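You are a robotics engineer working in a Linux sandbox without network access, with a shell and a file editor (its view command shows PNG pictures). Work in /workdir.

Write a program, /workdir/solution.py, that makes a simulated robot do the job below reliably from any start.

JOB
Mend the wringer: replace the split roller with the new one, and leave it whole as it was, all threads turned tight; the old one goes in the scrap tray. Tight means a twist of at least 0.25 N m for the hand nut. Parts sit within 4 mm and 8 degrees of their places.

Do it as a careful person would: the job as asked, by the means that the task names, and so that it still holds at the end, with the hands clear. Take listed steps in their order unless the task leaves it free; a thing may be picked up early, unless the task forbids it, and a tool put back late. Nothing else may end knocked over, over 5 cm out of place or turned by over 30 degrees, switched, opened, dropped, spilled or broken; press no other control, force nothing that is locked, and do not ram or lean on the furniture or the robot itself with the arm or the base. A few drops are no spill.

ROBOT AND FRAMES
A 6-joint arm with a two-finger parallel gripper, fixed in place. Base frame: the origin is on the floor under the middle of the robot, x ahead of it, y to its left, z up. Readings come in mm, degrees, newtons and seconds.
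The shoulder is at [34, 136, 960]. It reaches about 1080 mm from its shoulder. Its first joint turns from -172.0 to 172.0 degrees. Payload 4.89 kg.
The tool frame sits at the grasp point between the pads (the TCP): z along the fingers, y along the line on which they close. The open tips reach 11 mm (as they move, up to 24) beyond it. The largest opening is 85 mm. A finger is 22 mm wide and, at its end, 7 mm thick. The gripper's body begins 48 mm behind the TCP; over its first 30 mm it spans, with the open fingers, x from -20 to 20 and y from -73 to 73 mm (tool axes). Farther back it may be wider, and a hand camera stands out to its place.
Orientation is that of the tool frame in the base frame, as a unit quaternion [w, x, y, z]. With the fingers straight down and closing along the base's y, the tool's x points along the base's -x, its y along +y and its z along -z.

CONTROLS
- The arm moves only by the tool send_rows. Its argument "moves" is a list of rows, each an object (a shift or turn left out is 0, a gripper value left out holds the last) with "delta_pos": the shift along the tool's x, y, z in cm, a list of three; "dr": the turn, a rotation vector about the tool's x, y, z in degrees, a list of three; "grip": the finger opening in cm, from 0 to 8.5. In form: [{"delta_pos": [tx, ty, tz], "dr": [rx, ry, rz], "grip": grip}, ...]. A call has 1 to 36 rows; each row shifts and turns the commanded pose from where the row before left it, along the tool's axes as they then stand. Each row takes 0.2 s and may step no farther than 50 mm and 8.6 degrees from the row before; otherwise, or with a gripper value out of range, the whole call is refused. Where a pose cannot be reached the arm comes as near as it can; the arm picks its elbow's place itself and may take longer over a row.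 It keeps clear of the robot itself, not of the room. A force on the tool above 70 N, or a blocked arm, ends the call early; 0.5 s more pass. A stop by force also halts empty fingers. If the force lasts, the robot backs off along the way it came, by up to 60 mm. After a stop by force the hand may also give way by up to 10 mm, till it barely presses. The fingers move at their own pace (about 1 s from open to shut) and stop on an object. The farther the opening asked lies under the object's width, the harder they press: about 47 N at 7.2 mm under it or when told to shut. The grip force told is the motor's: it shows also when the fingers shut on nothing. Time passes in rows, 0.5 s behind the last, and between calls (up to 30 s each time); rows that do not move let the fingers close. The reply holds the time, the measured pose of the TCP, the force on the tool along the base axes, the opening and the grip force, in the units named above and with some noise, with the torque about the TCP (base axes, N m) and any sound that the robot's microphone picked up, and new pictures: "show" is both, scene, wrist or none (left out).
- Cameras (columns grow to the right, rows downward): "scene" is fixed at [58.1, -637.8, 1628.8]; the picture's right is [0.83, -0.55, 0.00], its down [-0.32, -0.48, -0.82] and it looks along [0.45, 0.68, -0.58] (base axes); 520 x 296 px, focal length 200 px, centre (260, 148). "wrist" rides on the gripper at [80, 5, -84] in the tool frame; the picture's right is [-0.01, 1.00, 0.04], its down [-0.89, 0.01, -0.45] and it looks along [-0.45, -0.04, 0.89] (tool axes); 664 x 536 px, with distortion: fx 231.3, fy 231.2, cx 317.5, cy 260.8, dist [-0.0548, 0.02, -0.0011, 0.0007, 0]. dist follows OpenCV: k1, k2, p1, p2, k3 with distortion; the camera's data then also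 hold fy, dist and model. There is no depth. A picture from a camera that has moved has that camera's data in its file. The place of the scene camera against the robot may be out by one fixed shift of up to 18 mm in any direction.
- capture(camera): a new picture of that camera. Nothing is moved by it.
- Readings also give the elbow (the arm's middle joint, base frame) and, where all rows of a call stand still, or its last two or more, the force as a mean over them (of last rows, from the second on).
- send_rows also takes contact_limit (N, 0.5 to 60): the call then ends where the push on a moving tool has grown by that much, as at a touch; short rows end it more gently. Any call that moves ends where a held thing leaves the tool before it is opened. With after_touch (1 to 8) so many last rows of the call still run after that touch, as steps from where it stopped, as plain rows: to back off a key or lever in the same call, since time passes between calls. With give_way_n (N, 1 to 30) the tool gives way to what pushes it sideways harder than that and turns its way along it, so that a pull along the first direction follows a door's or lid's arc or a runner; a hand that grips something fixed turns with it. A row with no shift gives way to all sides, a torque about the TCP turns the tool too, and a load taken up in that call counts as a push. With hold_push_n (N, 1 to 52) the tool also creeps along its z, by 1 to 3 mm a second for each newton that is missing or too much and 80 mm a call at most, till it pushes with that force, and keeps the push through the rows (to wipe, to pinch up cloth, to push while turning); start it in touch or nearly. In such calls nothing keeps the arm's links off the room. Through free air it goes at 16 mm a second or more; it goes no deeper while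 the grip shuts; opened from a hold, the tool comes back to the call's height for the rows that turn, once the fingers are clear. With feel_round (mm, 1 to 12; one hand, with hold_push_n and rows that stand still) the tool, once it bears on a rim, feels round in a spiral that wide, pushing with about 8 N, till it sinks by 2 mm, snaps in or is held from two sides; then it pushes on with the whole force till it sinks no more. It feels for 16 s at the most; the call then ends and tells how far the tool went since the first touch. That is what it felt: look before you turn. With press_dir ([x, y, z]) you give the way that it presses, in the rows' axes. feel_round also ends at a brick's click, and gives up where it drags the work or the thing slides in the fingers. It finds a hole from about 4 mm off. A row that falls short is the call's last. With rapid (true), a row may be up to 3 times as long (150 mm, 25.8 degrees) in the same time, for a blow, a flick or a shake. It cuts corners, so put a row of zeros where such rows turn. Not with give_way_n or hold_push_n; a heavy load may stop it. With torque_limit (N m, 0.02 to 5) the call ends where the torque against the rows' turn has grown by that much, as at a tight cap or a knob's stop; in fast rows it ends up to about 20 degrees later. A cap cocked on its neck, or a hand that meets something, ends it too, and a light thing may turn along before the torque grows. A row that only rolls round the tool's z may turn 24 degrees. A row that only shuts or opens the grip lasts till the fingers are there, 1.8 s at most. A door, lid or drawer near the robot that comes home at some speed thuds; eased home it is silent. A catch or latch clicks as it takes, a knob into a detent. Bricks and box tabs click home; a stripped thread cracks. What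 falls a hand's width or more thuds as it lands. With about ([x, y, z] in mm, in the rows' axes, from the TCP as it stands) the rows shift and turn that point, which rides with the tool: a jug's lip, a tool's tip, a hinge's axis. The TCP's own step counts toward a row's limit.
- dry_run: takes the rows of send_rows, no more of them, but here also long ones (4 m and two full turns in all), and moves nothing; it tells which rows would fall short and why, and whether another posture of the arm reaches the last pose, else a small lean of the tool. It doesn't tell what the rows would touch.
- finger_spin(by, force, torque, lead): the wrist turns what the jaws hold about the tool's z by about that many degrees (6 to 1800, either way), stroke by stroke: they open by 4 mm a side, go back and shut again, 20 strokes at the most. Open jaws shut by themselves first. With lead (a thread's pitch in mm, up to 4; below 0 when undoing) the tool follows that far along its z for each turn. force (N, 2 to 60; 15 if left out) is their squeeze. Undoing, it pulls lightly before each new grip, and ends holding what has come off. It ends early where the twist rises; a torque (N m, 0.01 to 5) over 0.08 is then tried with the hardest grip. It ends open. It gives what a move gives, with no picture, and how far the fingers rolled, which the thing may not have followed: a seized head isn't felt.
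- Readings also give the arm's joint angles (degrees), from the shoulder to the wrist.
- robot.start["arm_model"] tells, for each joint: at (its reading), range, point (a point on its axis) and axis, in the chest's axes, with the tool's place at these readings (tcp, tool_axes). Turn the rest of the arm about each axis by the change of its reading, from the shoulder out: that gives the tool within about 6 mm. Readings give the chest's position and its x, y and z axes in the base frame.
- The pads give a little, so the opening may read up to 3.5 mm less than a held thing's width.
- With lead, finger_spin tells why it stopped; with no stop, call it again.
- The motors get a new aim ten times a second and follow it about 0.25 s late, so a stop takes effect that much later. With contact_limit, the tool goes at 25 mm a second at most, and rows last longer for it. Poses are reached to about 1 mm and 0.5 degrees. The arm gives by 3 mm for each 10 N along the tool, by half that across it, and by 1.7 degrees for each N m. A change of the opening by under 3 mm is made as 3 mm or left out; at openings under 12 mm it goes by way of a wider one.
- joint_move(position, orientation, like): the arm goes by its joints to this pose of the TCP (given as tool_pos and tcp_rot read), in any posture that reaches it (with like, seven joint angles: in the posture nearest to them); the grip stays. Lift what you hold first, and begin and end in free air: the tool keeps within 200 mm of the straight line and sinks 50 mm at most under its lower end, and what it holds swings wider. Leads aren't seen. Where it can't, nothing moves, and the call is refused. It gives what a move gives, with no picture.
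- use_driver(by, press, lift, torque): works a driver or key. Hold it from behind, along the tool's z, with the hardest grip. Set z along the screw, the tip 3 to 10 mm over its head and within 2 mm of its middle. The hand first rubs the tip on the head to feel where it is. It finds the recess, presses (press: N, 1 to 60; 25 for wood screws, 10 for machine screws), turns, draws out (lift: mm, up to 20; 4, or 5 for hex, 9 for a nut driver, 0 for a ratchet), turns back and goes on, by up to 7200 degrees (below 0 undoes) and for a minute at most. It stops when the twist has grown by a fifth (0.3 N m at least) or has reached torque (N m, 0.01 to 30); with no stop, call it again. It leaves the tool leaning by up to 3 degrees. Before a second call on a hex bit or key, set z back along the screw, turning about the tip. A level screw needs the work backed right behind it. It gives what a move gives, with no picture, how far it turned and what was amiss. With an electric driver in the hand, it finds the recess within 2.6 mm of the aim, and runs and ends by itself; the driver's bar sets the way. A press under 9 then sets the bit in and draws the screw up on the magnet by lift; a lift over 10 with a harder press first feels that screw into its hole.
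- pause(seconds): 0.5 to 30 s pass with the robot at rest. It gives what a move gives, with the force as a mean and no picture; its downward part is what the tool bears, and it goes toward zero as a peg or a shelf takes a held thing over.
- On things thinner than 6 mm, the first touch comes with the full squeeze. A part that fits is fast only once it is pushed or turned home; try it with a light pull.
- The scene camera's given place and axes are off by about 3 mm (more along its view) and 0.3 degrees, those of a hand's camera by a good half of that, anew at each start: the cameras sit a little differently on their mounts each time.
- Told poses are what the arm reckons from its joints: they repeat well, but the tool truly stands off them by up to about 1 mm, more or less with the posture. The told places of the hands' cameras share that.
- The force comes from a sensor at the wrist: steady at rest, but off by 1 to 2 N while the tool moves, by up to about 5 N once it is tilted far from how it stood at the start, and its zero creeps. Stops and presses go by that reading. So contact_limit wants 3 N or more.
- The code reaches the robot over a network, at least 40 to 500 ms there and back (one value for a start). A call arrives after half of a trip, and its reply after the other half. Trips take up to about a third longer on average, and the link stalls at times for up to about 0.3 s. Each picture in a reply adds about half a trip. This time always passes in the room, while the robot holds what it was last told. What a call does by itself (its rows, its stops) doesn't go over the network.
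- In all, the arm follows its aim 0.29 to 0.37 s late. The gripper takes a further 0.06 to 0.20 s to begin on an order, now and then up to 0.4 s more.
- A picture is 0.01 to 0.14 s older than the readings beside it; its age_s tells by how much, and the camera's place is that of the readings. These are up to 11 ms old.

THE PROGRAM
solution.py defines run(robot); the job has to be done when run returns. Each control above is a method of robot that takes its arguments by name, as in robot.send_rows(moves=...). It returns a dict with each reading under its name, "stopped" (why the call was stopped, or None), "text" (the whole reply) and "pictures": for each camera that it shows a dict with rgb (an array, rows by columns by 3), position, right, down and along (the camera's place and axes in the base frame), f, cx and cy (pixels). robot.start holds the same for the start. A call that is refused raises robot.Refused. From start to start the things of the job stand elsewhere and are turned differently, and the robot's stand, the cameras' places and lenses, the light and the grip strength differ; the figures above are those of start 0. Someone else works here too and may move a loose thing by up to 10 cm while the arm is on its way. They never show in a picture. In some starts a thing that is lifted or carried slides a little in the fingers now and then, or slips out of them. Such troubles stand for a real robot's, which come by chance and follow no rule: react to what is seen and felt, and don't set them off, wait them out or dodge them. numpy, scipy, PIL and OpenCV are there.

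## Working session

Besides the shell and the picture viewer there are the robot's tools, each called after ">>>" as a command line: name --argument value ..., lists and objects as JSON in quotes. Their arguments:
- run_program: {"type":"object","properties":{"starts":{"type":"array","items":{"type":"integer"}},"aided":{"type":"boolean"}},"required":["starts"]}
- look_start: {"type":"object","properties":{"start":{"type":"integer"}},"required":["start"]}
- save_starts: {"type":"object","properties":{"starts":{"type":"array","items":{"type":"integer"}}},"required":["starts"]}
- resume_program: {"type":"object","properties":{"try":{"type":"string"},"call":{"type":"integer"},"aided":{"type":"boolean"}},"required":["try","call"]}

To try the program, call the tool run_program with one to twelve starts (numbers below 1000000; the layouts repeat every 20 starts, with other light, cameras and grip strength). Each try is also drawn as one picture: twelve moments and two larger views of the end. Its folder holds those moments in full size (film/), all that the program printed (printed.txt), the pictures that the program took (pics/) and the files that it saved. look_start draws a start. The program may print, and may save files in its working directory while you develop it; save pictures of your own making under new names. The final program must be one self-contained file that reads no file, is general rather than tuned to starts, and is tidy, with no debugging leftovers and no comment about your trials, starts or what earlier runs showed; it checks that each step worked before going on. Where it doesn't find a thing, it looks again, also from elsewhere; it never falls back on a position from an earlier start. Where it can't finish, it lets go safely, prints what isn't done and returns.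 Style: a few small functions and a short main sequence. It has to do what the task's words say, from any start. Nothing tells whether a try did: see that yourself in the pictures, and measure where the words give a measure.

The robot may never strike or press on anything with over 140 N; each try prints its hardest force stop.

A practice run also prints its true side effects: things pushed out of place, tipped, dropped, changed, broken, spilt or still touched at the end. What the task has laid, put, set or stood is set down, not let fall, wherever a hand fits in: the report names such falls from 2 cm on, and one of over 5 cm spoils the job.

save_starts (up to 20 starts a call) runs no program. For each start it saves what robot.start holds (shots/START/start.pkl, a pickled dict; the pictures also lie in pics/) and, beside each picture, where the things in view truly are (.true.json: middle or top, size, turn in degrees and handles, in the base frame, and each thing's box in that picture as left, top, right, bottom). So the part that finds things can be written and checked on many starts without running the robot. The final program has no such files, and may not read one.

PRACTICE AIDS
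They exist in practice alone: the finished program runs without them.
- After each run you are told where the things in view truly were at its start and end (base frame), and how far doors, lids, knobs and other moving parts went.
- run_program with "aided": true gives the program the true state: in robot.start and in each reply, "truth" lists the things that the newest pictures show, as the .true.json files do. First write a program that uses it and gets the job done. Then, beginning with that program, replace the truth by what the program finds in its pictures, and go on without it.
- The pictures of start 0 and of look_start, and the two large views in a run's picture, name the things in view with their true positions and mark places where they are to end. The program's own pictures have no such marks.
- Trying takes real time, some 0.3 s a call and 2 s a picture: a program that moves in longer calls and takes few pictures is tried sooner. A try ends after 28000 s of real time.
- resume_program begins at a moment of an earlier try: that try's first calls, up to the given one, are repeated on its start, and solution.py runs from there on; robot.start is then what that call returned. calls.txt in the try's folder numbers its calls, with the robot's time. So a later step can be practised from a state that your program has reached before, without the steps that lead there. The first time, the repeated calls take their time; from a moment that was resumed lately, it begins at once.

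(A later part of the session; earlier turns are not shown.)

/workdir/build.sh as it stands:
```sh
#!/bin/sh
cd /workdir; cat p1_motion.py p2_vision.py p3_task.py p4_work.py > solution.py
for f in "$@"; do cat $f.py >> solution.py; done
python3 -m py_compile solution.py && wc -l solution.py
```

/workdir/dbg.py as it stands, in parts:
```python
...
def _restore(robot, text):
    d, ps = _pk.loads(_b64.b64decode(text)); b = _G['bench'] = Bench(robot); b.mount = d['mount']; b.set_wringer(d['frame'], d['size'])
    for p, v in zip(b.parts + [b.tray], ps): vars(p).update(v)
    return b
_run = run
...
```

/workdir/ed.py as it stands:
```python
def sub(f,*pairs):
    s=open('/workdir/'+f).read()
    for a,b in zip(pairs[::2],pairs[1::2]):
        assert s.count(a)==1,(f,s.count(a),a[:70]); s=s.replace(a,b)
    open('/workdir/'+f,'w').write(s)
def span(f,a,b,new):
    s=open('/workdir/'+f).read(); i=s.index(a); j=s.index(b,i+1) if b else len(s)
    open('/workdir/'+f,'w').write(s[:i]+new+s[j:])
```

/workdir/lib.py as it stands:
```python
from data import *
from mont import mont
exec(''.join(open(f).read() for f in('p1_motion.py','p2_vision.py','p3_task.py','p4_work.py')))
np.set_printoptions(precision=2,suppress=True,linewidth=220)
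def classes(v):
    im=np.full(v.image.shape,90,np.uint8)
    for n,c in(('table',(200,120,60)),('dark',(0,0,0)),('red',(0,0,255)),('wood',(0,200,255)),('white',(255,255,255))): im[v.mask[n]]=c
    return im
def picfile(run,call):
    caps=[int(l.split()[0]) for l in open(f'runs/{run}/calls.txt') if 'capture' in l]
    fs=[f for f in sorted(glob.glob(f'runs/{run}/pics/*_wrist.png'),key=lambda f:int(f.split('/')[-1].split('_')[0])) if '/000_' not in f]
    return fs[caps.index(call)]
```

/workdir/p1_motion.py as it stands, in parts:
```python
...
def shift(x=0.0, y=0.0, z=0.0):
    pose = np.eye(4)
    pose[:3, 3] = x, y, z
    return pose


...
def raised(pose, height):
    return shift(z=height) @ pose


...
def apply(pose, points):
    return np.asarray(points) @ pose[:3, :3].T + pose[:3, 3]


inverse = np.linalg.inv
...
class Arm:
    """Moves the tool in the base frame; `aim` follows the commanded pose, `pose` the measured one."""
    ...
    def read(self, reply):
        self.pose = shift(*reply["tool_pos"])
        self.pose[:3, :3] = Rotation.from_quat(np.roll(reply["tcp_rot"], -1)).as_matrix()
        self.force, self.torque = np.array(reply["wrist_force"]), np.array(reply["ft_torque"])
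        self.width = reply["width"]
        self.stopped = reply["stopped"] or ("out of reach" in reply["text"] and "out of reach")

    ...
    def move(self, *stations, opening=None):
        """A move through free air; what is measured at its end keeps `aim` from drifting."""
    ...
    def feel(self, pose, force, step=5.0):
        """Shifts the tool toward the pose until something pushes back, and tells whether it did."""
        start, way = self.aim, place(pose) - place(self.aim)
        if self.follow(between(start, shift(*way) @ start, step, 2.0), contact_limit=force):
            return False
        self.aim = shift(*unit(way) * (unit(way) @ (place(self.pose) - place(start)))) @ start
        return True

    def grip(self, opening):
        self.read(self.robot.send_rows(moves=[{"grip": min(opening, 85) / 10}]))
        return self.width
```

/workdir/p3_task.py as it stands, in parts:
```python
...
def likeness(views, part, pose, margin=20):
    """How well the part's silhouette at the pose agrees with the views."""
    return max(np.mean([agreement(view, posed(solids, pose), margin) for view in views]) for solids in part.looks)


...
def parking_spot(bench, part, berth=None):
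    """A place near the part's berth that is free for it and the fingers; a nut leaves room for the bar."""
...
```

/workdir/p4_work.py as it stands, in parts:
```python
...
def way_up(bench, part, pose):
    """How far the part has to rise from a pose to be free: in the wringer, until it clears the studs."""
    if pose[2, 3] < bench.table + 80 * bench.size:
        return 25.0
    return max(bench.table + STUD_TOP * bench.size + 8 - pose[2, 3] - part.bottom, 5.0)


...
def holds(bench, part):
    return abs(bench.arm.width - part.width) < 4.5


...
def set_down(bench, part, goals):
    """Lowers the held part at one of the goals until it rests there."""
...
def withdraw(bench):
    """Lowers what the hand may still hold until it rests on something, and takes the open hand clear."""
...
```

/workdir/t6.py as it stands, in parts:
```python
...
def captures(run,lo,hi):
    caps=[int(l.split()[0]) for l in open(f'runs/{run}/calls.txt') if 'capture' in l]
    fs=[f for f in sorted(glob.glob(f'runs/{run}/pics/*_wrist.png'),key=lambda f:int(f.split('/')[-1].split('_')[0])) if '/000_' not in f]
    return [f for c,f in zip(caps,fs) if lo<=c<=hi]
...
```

View /workdir/m.png

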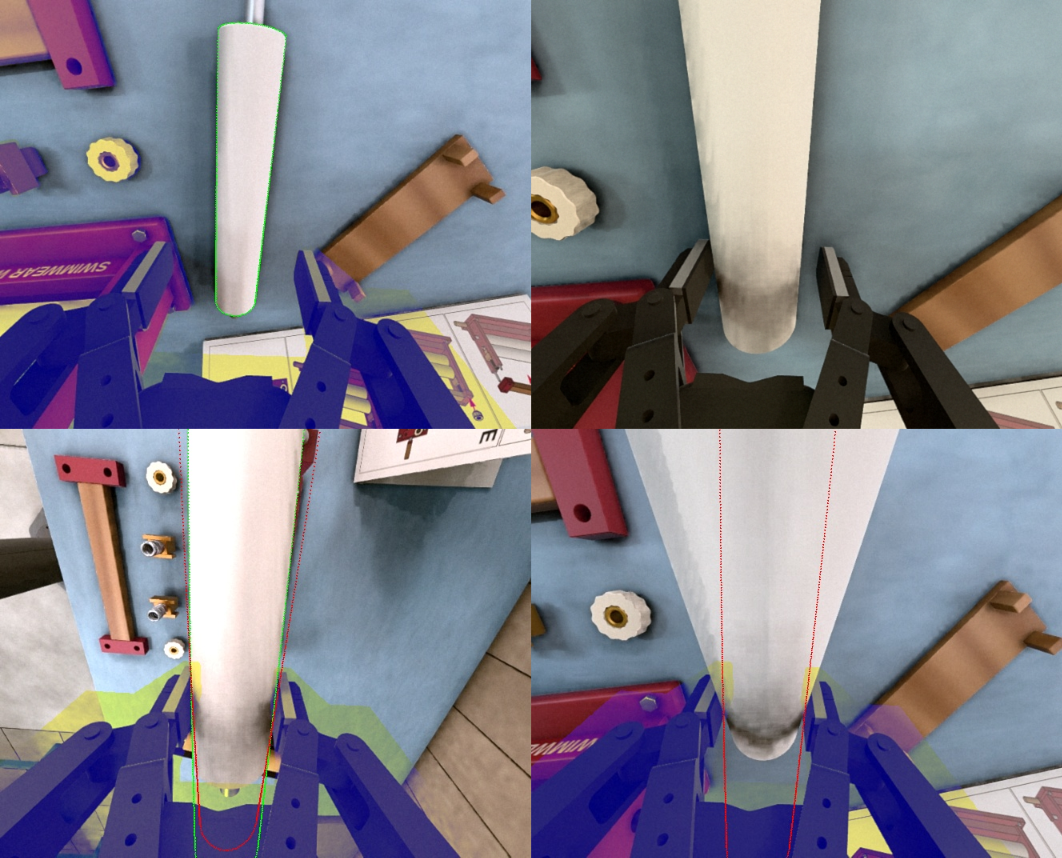

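```bash
cd /workdir && cat > x3.py <<'E'

def run(robot):
    np.set_printoptions(precision=2, suppress=True)
    arm = Arm(robot); base = arm.aim
    def show(tag):
        R = arm.pose[:3, :3].T; print(tag, R @ arm.force, R @ arm.torque, end=' | ')
    for x in (80, 100, 60, 40):
        arm.move(raised(base @ shift(x), 20)); arm.feel(base @ shift(x), 8); show(x)
        arm.grip(37); arm.feel(raised(arm.aim, 25), 25); show('up')
        arm.read(robot.pause(seconds=0.5)); show('pause'); print()
        arm.feel(raised(arm.aim, -30), 4, 2); arm.grip(60)
E
./build.sh x3
```

```text
1269 solution.py
```

>>> resume_program --try "024_start7" --call 176 --aided true

```text
start 7: the program ran to its end; ended at 522 s after 28 calls; force stops 0; side effects: the hand isn't clear of wring roller; picture: runs/025_start7/film.png
truly, at the start (base frame, mm): new roller middle [677.0, -405.0, 805.0], turned -67.0 degrees; bearing block middle [418.0, -674.0, 933.0], turned -146.0 degrees; pressure spring middle [418.0, -674.0, 964.0], turned -146.0 degrees; top bar middle [527.0, -601.0, 991.0], turned -146.0 degrees; hand nut middle [621.0, -507.0, 1013.0], turned 132.0 degrees; hand nut middle [432.0, -696.0, 1011.0], turned -24.0 degrees; split roller middle [527.0, -601.0, 903.0], turned -146.0 degrees; wring scrap top [203.0, -816.0, 787.0], turned -163.0 degrees
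truly, at the end (base frame, mm): new roller middle [643.0, -332.0, 805.0], turned -65.0 degrees; bearing block middle [493.0, -469.0, 807.0], turned -146.0 degrees; pressure spring middle [494.0, -469.0, 838.0], turned -146.0 degrees; bearing block middle [417.0, -518.0, 807.0], turned -146.0 degrees; pressure spring middle [417.0, -517.0, 838.0], turned -146.0 degrees; top bar middle [405.0, -421.0, 792.0], turned -146.0 degrees; hand nut middle [565.0, -425.0, 793.0], turned -40.0 degrees; hand nut middle [349.0, -570.0, 793.0], turned 135.0 degrees; split roller middle [205.0, -819.0, 809.0], turned -73.0 degrees; wring scrap top [203.0, -816.0, 787.0], turned -163.0 degrees; roller cradle middle [831.0, -363.0, 798.0], turned 169.0 degrees; wringer crank middle [516.0, -609.0, 856.0], turned to 0.0 degrees (shut 0.0, open 360.0); leaflet middle [962.0, -572.0, 927.0], turned -141.0 degrees
truly, parts that move: wringer crank turns from 0 (shut) to 360 (open) degrees: 0 at the start, 0 to 0 on the way, 0 at the end
80 [0.24 0.21 0.2 ] [ 0.03 -0.05  0.01] | up [0.2 0.3 4.3] [ 0.02 -0.04  0.04] | pause [0.06 0.35 4.4 ] [ 0.04 -0.02  0.04] | 
100 [0.05 0.13 0.2 ] [ 0.01 -0.01  0.01] | up [ 0.38 -0.15  4.5 ] [-0.03  0.03  0.03] | pause [0.17 0.09 4.3 ] [0.01 0.06 0.03] | 
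60 [ 0.09  0.04 -0.1 ] [ 0.   -0.01  0.01] | up [0.11 0.04 4.1 ] [ 0.   -0.08  0.01] | pause [ 0.15 -0.05  4.3 ] [-0.01 -0.09  0.01] | 
40 [ 0.09  0.04 -0.5 ] [-0.   -0.02  0.02] | up [0.29 0.12 4.  ] [ 0.02 -0.21  0.03] | pause [ 0.47 -0.03  4.2 ] [-0.02 -0.23  0.03] |
```

```bash
cd /workdir && . ./sh.rc; show 024_start5 225 400 | grep -e recognised -e TROUBLE -e "spot" -e STOP | cut -c1-120 | head -24; echo;  show 024_start9 100 400 | grep -e "recognised.*\(spring\|block\)" -e TROUBLE -e "spot" -e STOP -e DROP -e TEXT | cut -c1-120| head -24; grep -B4 "no longer" runs/024_start{5,12}/log.txt | grep agree | cut -c1-80
```

```text
 230 516 recognised#21 bearing block 2 of 36 [1.59 0.86] [449. 164. 706.] [-0.21 -0.06 0.97] bearing block err [ 5.6 1.8
 232 524 recognised#22 bearing block 3 of 36 [1.67 0.86] [440. 164. 704.] [ 0.08 -0.08 0.99] bearing block err [ -2.8 2.
 236 536 spot [ 225. -205. 0.]
 239 541 TROUBLE put_spring_on the bearing block is no longer where it was seen
 251 570 recognised#23 bearing block 2 of 109 [1.44 0.86] [479. 220. 703.] [-0.06 -0.11 0.99] bearing block err [ 2.7 3.
 253 590 recognised#24 bearing block 3 of 168 [1.55 0.88] [474. 218. 704.] [ 0.1 -0.04 0.99] bearing block err [ -2.4 1.
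 257 626 spot [ 225. -200. 0.]
 273 658 recognised#26 spring 2 of 66 [1.48 0.73] [528. 145. 712.] [-0.5 0.87 0 ] hand nut err [14.9 -7.6 -3.6] yaw -37.
 277 670 spot [-285. -190. 0.]
 279 674 recognised#27 spring 3 of 92 [1.39 0.64] [433. 102. 711.] [-0.36 0.93 0 ] pressure spring err [ 6.2 -13.4 -0.8]
 281 693 recognised#28 spring 3 of 88 [1.39 0.58] [430. 100. 712.] [-0.23 0.97 0 ] pressure spring err [ 2.9 -14.9 0.4] 
 297 738 recognised#31 spring 2 of 70 [1.52 0.77] [527. 146. 712.] [-0.48 0.88 0 ] hand nut err [14.2 -7.5 -3.7] yaw -33
 299 748 recognised#32 spring 3 of 90 [1.44 0.72] [428. 234. 711.] [ 0.85 0.53 0 ] pressure spring err [-13.6 -9.6 -0.7]
 301 769 recognised#33 spring 3 of 126 [1.26 0.6 ] [521. 137. 712.] [ 0.06 1. 0 ] hand nut err [ 8.3 -16.3 -3.6] yaw 28.
 303 794 recognised#34 spring 3 of 96 [1.33 0.6 ] [454. 250. 711.] [-0.86 -0.51 0 ] pressure spring err [12. 6.4 -0.5] y
 303 794 TROUBLE choose_grip the hand can't get at the spring
 309 819 recognised#35 spring 2 of 64 [1.52 0.78] [527. 145. 712.] [-0.49 0.87 0 ] hand nut err [14.2 -7.7 -3.7] yaw -34
 313 832 spot [-295. -185. 0.]
 315 836 recognised#36 spring 3 of 96 [1.32 0.6 ] [529. 144. 712.] [-0.5 0.87 0 ] hand nut err [15.5 -9.1 -3.6] yaw -37.
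 332 892 recognised#42 spring 2 of 40 [0.89 0.47] None
 336 904 recognised#43 spring 2 of 24 [0.98 0.56] None
 340 915 recognised#44 spring 2 of 86 [1. 0.61] None
 344 930 recognised#45 spring 2 of 0 [] None
 348 940 recognised#46 spring 2 of 48 [1.27 0.57] [472. 266. 712.] [-1. 0.04 0 ] hand nut err [14.4 3.2 -7.7] yaw 42.8

 100 275 spot [ -55. -195. 0.]
 115 311 spot [ -10. -125. 0.]
 130 349 spot [ 155. -185. 0.]
 195 524 recognised#14 bearing block 1 of 1 [1.76 0.84] [ 412. -458. 789.] [0. 0 1.] bearing block err [ 0.4 -0.2 -22.8]
 200 535 STOP stopped in row 6: the held thing left the tool; the commanded pose is now the measured one 19.5
 212 569 recognised#15 bearing block 2 of 36 [1.64 0.81] [ 411. -454. 789.] [0. 0 1.] bearing block err [ -0.6 0.8 -22.7
 214 577 recognised#16 bearing block 3 of 36 [1.69 0.84] [ 411. -454. 790.] [0. 0 1.] bearing block err [ -0.6 0.7 -22.4
 219 594 DROP ('bearing block', 3, 'up', 1) [ -12.13 -135.63 72.98]
 223 600 TROUBLE lower_in a move was stopped (practice drop)
 235 634 recognised#17 bearing block 2 of 36 [1.8 0.92] [ 402. -449. 806.] [-0.74 0.67 0.05] bearing block err [ 15.8 -1
 239 646 spot [-310. -170. 0.]
 241 650 recognised#18 bearing block 3 of 36 [1.81 0.91] [ 402. -449. 807.] [-0.75 0.66 0.02] bearing block err [ 16. -1
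 257 691 recognised#20 bearing block 2 of 36 [1.65 0.81] [ 604. -217. 808.] [-0.92 0.38 -0.04] bearing block err [19.4 -
 259 701 recognised#21 bearing block 3 of 36 [1.7 0.82] [ 605. -218. 807.] [-0.93 0.38 -0.02] bearing block err [20.1 -8
 275 748 recognised#23 bearing block 2 of 36 [1.66 0.84] [ 586. -208. 789.] [0. 0 1.] bearing block err [ -0.9 -0.1 -23.
 277 760 recognised#24 bearing block 3 of 36 [1.75 0.89] [ 586. -209. 789.] [0. 0 1.] bearing block err [ -0.9 -0.9 -23.
 281 776 spot [ -15. -125. 0.]
 297 816 recognised#26 spring 2 of 22 [1.61 0.79] [ 440. -470. 789.] [0. 0 1.] pressure spring err [ 0.3 2.3 -16.7] yaw 
 301 826 recognised#27 spring 2 of 22 [1.56 0.78] [ 440. -470. 789.] [0. 0 1.] pressure spring err [ -0.4 2. -16.8] yaw 
 305 842 recognised#28 spring 3 of 16 [1.56 0.77] [ 439. -470. 789.] [0. 0 1.] pressure spring err [ -0.9 1.9 -16.8] yaw
 320 887 recognised#30 bearing block 1 of 1 [1.76 0.84] [ 414. -455. 789.] [0. 0 1.] bearing block err [ 0.2 -0.2 -22.8]
 326 900 STOP stopped in row 5: the held thing left the tool; the commanded pose is now the measured one 19.5
 326 900 TEXT heard: thud
 326 900 TROUBLE lower_in a move was stopped (stopped in row 5: the held thing left the tool; the commanded pose is now 
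runs/024_start5/log.txt- 239  541    agreement 0.17
runs/024_start5/log.txt- 239  541    agreement 0.24
runs/024_start5/log.txt- 239  541    agreement 0.00
runs/024_start12/log.txt- 251  631    agreement 0.00
runs/024_start12/log.txt- 251  631    agreement 0.00
runs/024_start12/log.txt- 251  631    agreement 0.02
```

```bash
cd /workdir && python3 - <<'E'
from t6 import *
ims=[cv2.imread(f)[130:450,160:480] for f in (picfile('024_start5',232),picfile('024_start5',239),captures('024_start12',0,250)[-1],picfile('024_start12',251))]
cv2.imwrite('m.png',np.hstack(ims))
E
. ./sh.rc; show 024_start12 240 270 | grep -e recog -e "grip \[" | cut -c1-130
```

```text
 242 603 recognised#25 bearing block 2 of 36 [1.6 0.83] [ 556. -261. 771.] [0. 0 1.] bearing block err [ 0.7 -0.5 -22.8] yaw 0.1
 242 603 grip [-6.9 0 46.2 0 -6. 0 ] tool z [-0.08 0.06 -0.99] [-41. -5. 489.] room 10
 244 612 recognised#26 bearing block 3 of 36 [1.6 0.82] [ 556. -260. 771.] [0. 0 1.] bearing block err [ 0.5 -0.3 -22.7] yaw 0.1
 248 625 grip [-5. 0 45.2 0 0 0. ] tool z [ 0 0. -1.] [-42. -6. 459.] room 12
 253 634 grip [ -2.2 0 12.6 0 -10. 0 ] tool z [ 0.11 0.14 -0.98] [-49. 79. 601.] room 11
 263 662 recognised#27 bearing block 2 of 36 [1.7 0.84] [ 522. -324. 770.] [0. 0 1.] bearing block err [ 1.3 -0.4 -23.6] yaw -0.4
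 263 662 grip [-6.9 0 46.2 0 -6. 0 ] tool z [-0.09 0.06 -0.99] [-48. -13. 494.] room 10
 265 671 recognised#28 bearing block 3 of 36 [1.76 0.9 ] [ 513. -316. 815.] [ 0.4 -0.37 -0.84] bearing block err [-7.9 7.9 20.8] y
 269 685 grip [ 6.2 4.3 10.3 6.5 151.1 27.1] tool z [0 0 -1.] [-49. -45. 458.] room 12
```

View /workdir/m.png

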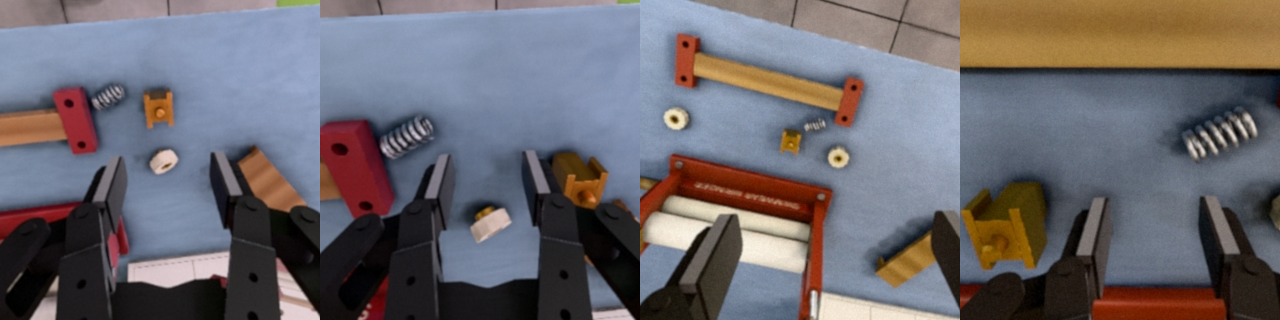

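```bash
cd /workdir && grep -n -A8 "^def is_between_fingers" p4_work.py && grep -n -A14 "^def set_down" p4_work.py && grep -n -A20 "^def free_hand" p4_work.py
```

```text
102:def is_between_fingers(bench, part):
103-    """Whether the part shows where it was measured, rather than before or behind that place."""
104-    view, ahead = bench.look(), bench.arm.pose[:3, 0]
105-    here, *beside = [likeness([view], part, shift(*ahead * way) @ part.pose, 40) for way in (0, -20, 20)]
106-    return here > max(0.2, *beside) - 0.03
107-
108-
109-def grasp(bench, part, target):
110-    come_down(bench, part, target, part.width + PLAY, 35)
148:def set_down(bench, part, goals):
149-    """Lowers the held part at one of the goals until it rests there."""
150-    _, goal = pose_judge(bench, part)(goals)
151-    bench.travel(raised(goal @ part.grip, 50))
152-    check_hold(bench, part)
153-    target = goal @ part.grip
154-    bench.arm.move(raised(target, 40))
155-    if bench.arm.feel(raised(target, 8 + 8 * part.fell), 8) or not bench.arm.feel(raised(target, -12), 4, 1.5):
156-        raise Trouble(f"the {part.name} did not come to rest")
157-    part.pose, part.fell = goal, False
158-    release(bench, part)
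159-
160-
161-def lower_in(bench, part):
162-    """Lowers the held part into its seat, trying round about where it is held up too high."""
388:def free_hand(bench, part):
389-    """After trouble: sets a held part down again, or notes where a lost one went."""
390-    arm, held = bench.arm, bench.held
391-    if held and holds(bench, held):
392-        arm.feel(raised(arm.aim, way_up(bench, held, arm.aim @ inverse(held.grip))), 25)
393-        from_table = apply(held.pose, held.middle)[2] < bench.table + 45
394-        return set_down(bench, held, [held.pose if from_table or held is bench.old else parking_spot(bench, held)])
395-    if held:
396-        last = arm.pose @ inverse(held.grip)
397-        held.fell = True
398-        held.fitted = held in bench.parts and length((place(last) - place(held.home))[:2]) < 12
399-        held.pose = held.home if held.fitted else level([*place(last)[:2], bench.table - held.bottom], yaw_of(last))
400-    elif part.fell or not part.fitted:
401-        part.fell, part.fitted = True, False
402-    open_and_rise(bench)
403-
404-
405-def persist(step, bench, part):
406-    """Does a step, and after trouble does it afresh."""
407-    bench.snags = []
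408-    for attempt in range(6):
```

```bash
cd /workdir && python3 - <<'E'
from ed import *
sub('p4_work.py',"""    here, *beside = [likeness([view], part, shift(*ahead * way) @ part.pose, 40) for way in (0, -20, 20)]
""","""    here, *beside = [likeness([view], part, shift(*ahead * way) @ part.pose, 40)
                     for way in (0, -20, 20, -50, 50, -80, 80)]
""",
'''    """Lowers the held part at one of the goals until it rests there."""''',
'''    """Lowers the held part at one of the goals until it rests there; after a mishap it may touch down early."""''',
"""    if bench.arm.feel(raised(target, 8 + 8 * part.fell), 8) or not bench.arm.feel(raised(target, -12), 4, 1.5):
""","""    margin, force = (35, 4 if part.tumbles else 12) if part.fell else (8, 4)
    if bench.arm.feel(raised(target, margin), 8) or not bench.arm.feel(raised(target, -12), force, 1.5):
""",
"""    if held and holds(bench, held):
        arm.feel(raised(arm.aim, way_up(bench, held, arm.aim @ inverse(held.grip))), 25)
        from_table = apply(held.pose, held.middle)[2] < bench.table + 45
        return set_down(bench, held, [held.pose if from_table or held is bench.old else parking_spot(bench, held)])
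    if held:
        last = arm.pose @ inverse(held.grip)
        held.fell = True
""","""    if held:
        held.fell, last = True, arm.pose @ inverse(held.grip)
        if holds(bench, held):
            arm.feel(raised(arm.aim, way_up(bench, held, last)), 25)
            stays_out = held is not bench.old and apply(held.pose, held.middle)[2] > bench.table + 45
            return set_down(bench, held, [parking_spot(bench, held) if stays_out else held.pose])
""")
E
cat > mkres.py <<'E'
# mkres.py RUN CALL "python statements using bench" [extra module-level code] -> x3.py
import sys,base64
b=base64.b64encode(open(f'runs/{sys.argv[1]}/state{sys.argv[2]}.pkl','rb').read()).decode()
open('x3.py','w').write(f'\n{sys.argv[4] if len(sys.argv)>4 else ""}\ndef _run(robot):\n    bench = _restore(robot, "{b}")\n    {sys.argv[3]}\n    withdraw(bench)\n')
E
ls runs/024_start7/state*; python3 mkres.py 024_start7 168 "persist(put_in, bench, bench.new)" "_ibf = is_between_fingers
def is_between_fingers(b, p): print('between', _ibf(b, p)); return True" && ./build.sh dbg x3
```

```text
runs/024_start7/state111.pkl
runs/024_start7/state126.pkl
runs/024_start7/state141.pkl
runs/024_start7/state168.pkl
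runs/024_start7/state18.pkl
runs/024_start7/state62.pkl
runs/024_start7/state96.pkl
1362 solution.py
```

>>> resume_program --try "024_start7" --call 168 --aided true

```text
start 7: the program ran to its end; ended at 667 s after 97 calls; force stops 0; side effects: none; picture: runs/026_start7/film.png
truly, at the start (base frame, mm): new roller middle [677.0, -405.0, 805.0], turned -67.0 degrees; bearing block middle [418.0, -674.0, 933.0], turned -146.0 degrees; pressure spring middle [418.0, -674.0, 964.0], turned -146.0 degrees; top bar middle [527.0, -601.0, 991.0], turned -146.0 degrees; hand nut middle [621.0, -507.0, 1013.0], turned 132.0 degrees; hand nut middle [432.0, -696.0, 1011.0], turned -24.0 degrees; split roller middle [527.0, -601.0, 903.0], turned -146.0 degrees; wring scrap top [203.0, -816.0, 787.0], turned -163.0 degrees
truly, at the end (base frame, mm): new roller middle [527.0, -602.0, 903.0], turned -146.0 degrees; bearing block middle [493.0, -469.0, 807.0], turned -146.0 degrees; pressure spring middle [494.0, -469.0, 838.0], turned -146.0 degrees; bearing block middle [417.0, -518.0, 807.0], turned -146.0 degrees; pressure spring middle [417.0, -517.0, 838.0], turned -146.0 degrees; top bar middle [405.0, -421.0, 792.0], turned -146.0 degrees; hand nut middle [565.0, -425.0, 793.0], turned -40.0 degrees; hand nut middle [349.0, -570.0, 793.0], turned 135.0 degrees; split roller middle [205.0, -819.0, 809.0], turned -73.0 degrees; wring scrap top [203.0, -816.0, 787.0], turned -163.0 degrees; wringer crank middle [516.0, -609.0, 856.0], turned to -3.4 degrees (shut 0.0, open 360.0)
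truly, parts that move: wringer crank turns from 0 (shut) to 360 (open) degrees: 0 at the start, -3.4 to 0 on the way, -3.4 at the end
between True
Trouble: the new roller did not go into its place
between True
```

```bash
cd /workdir && ./build.sh && wc -l solution.py && cat p1_motion.py
```

```text
1259 solution.py
1259 solution.py
"""Mends the wringer: takes it apart, swaps the split roller for the new one, builds it up again."""
import contextlib
import dataclasses
import functools
import itertools

import cv2
import numpy as np
from scipy import ndimage
from scipy.optimize import least_squares, minimize
from scipy.spatial import ConvexHull
from scipy.spatial.transform import Rotation

X, Y, Z = np.eye(3)


class Trouble(Exception):
    """A step did not work out."""


class Defeat(Exception):
    """A step did not work out, however often it was tried."""


# ---------------------------------------------------------------- poses (4 x 4, mm and degrees)

def shift(x=0.0, y=0.0, z=0.0):
    pose = np.eye(4)
    pose[:3, 3] = x, y, z
    return pose


def turn(vector):
    pose = np.eye(4)
    pose[:3, :3] = cv2.Rodrigues(np.radians(np.asarray(vector, float)))[0]
    return pose


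def level(point, yaw=0.0):
    return shift(*point) @ turn(Z * yaw)


def raised(pose, height):
    return shift(z=height) @ pose


def at_height(pose, height):
    return raised(pose, height - pose[2, 3])


def place(pose):
    return pose[:3, 3]


def unit(vector):
    return vector / length(vector)


def bearing(vector):
    return np.degrees(np.arctan2(vector[1], vector[0]))


def yaw_of(pose):
    return bearing(pose[:3, 0])


def is_upright(pose):
    return pose[2, 2] > 0.7


def wrap(angle, period=360.0):
    return (angle + period / 2) % period - period / 2


def rotation_of(pose):
    return Rotation.from_matrix(pose[:3, :3]).as_rotvec(degrees=True)


def apply(pose, points):
    return np.asarray(points) @ pose[:3, :3].T + pose[:3, 3]


inverse = np.linalg.inv
length = np.linalg.norm
DOWN = turn(X * 180)


# ---------------------------------------------------------------- the arm

HUB = np.array([60.0, 0.0, 960.0])
SIDE_OFFSET, WRIST_LINK, HAND_LENGTH = 134.0, 100.0, 242.0
SHORTEST_STRETCH, LONGEST_STRETCH, ROLL_LIMIT, MAST_SWING = 220.0, 810.0, 171.0, -108.0


def posture(pose):
    """First joint, last joint and the stretch from shoulder to wrist for a pose of the tool."""
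    x, _, z, tcp = pose[:3].T
    wrist = tcp - HAND_LENGTH * z - HUB
    swing = bearing(wrist) - np.degrees(np.arcsin(min(1.0, SIDE_OFFSET / length(wrist[:2]))))
    side = turn(Z * swing)[:3, 1]
    link = unit(np.cross(z, side))
    roll = np.degrees(np.arctan2(np.cross(x, link) @ z, -link @ x))
    return swing, roll, length(wrist - SIDE_OFFSET * side - WRIST_LINK * link)


def reachable(*poses):
    return all(swing > MAST_SWING and abs(roll) < ROLL_LIMIT and SHORTEST_STRETCH < stretch < LONGEST_STRETCH
               for swing, roll, stretch in map(posture, poses))


def within_reach(pose):
    """The pose, drawn toward the robot as far as the arm needs."""
    inward = unit((HUB - place(pose)) * [1, 1, 0])
    nearer = (shift(*inward * distance) @ pose for distance in range(0, 400, 4))
    return next((p for p in nearer if posture(p)[2] < LONGEST_STRETCH), pose)


def between(start, end, step, angle):
    """Poses along a straight line, turning about the vertical the way the last joint allows."""
    (swing0, roll0, _), (swing1, roll1, _) = posture(start), posture(end)
    by_joints = (swing1 - roll1) - (swing0 - roll0)
    spin = by_joints + wrap(yaw_of(end) - yaw_of(start) - by_joints)
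    lean = rotation_of(inverse(turn(Z * spin) @ start) @ end)
    way = place(end) - place(start)
    count = int(max(length(way) / step, (abs(spin) + length(lean)) / angle)) + 1
    poses = []
    for share in np.arange(1, count + 1) / count:
        poses.append(turn(Z * spin * share) @ start @ turn(lean * share))
        poses[-1][:3, 3] = place(start) + way * share
    return poses


class Arm:
    """Moves the tool in the base frame; `aim` follows the commanded pose, `pose` the measured one."""

    def __init__(self, robot):
        self.robot = robot
        self.read(robot.start)
        self.aim = self.pose

    def read(self, reply):
        self.pose = shift(*reply["tool_pos"])
        self.pose[:3, :3] = Rotation.from_quat(np.roll(reply["tcp_rot"], -1)).as_matrix()
        self.force, self.torque = np.array(reply["wrist_force"]), np.array(reply["ft_torque"])
        self.width = reply["width"]
        self.stopped = reply["stopped"] or ("out of reach" in reply["text"] and "out of reach")

    def follow(self, poses, opening=None, **limits):
        """Sends the poses as rows and tells whether they all ran."""
        for first in range(0, len(poses), 36):
            chunk = poses[first:first + 36]
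            steps = [inverse(a) @ b for a, b in zip([self.aim] + chunk, chunk)]
            rows = [{"delta_pos": (place(s) / 10).tolist(), "dr": rotation_of(s).tolist()} for s in steps]
            if opening is not None:
                rows[0]["grip"] = min(opening, 85) / 10
            self.read(self.robot.send_rows(moves=rows, **limits))
            if self.stopped:
                self.aim = self.pose
                return False
            self.aim = chunk[-1]
        return True

    def move(self, *stations, opening=None):
        """A move through free air; what is measured at its end keeps `aim` from drifting."""
        far = length(place(stations[-1]) - place(self.aim)) > 150
        poses = [self.aim]
        for station in stations:
            for pose in [within_reach(p) for p in between(poses[-1], station, 42.0, 8.0)[:-1]] + [station] * 2:
                poses += between(poses[-1], pose, 48.0, 8.5)
        if not self.follow(poses[1:], opening):
            raise Trouble(f"a move was stopped ({self.stopped})")
        error = inverse(self.aim) @ self.pose
        self.aim = self.aim @ shift(*place(error) * (0.7 if far else 0.4)) @ turn(rotation_of(error) * 0.25)

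    def travel(self, pose, height, opening=None):
        """Up to the height, across, and down to the pose."""
        if length((place(pose) - place(self.aim))[:2]) < 12 and length(rotation_of(inverse(pose) @ self.aim)) < 8:
            return self.move(pose, opening=opening)
        over = [within_reach(at_height(p, height)) for p in (self.aim, pose) if p[2, 3] < height]
        self.move(*over, pose, opening=opening)

    def feel(self, pose, force, step=5.0):
        """Shifts the tool toward the pose until something pushes back, and tells whether it did."""
        start, way = self.aim, place(pose) - place(self.aim)
        if self.follow(between(start, shift(*way) @ start, step, 2.0), contact_limit=force):
            return False
        self.aim = shift(*unit(way) * (unit(way) @ (place(self.pose) - place(start)))) @ start
        return True

    def grip(self, opening):
        self.read(self.robot.send_rows(moves=[{"grip": min(opening, 85) / 10}]))
        return self.width
```

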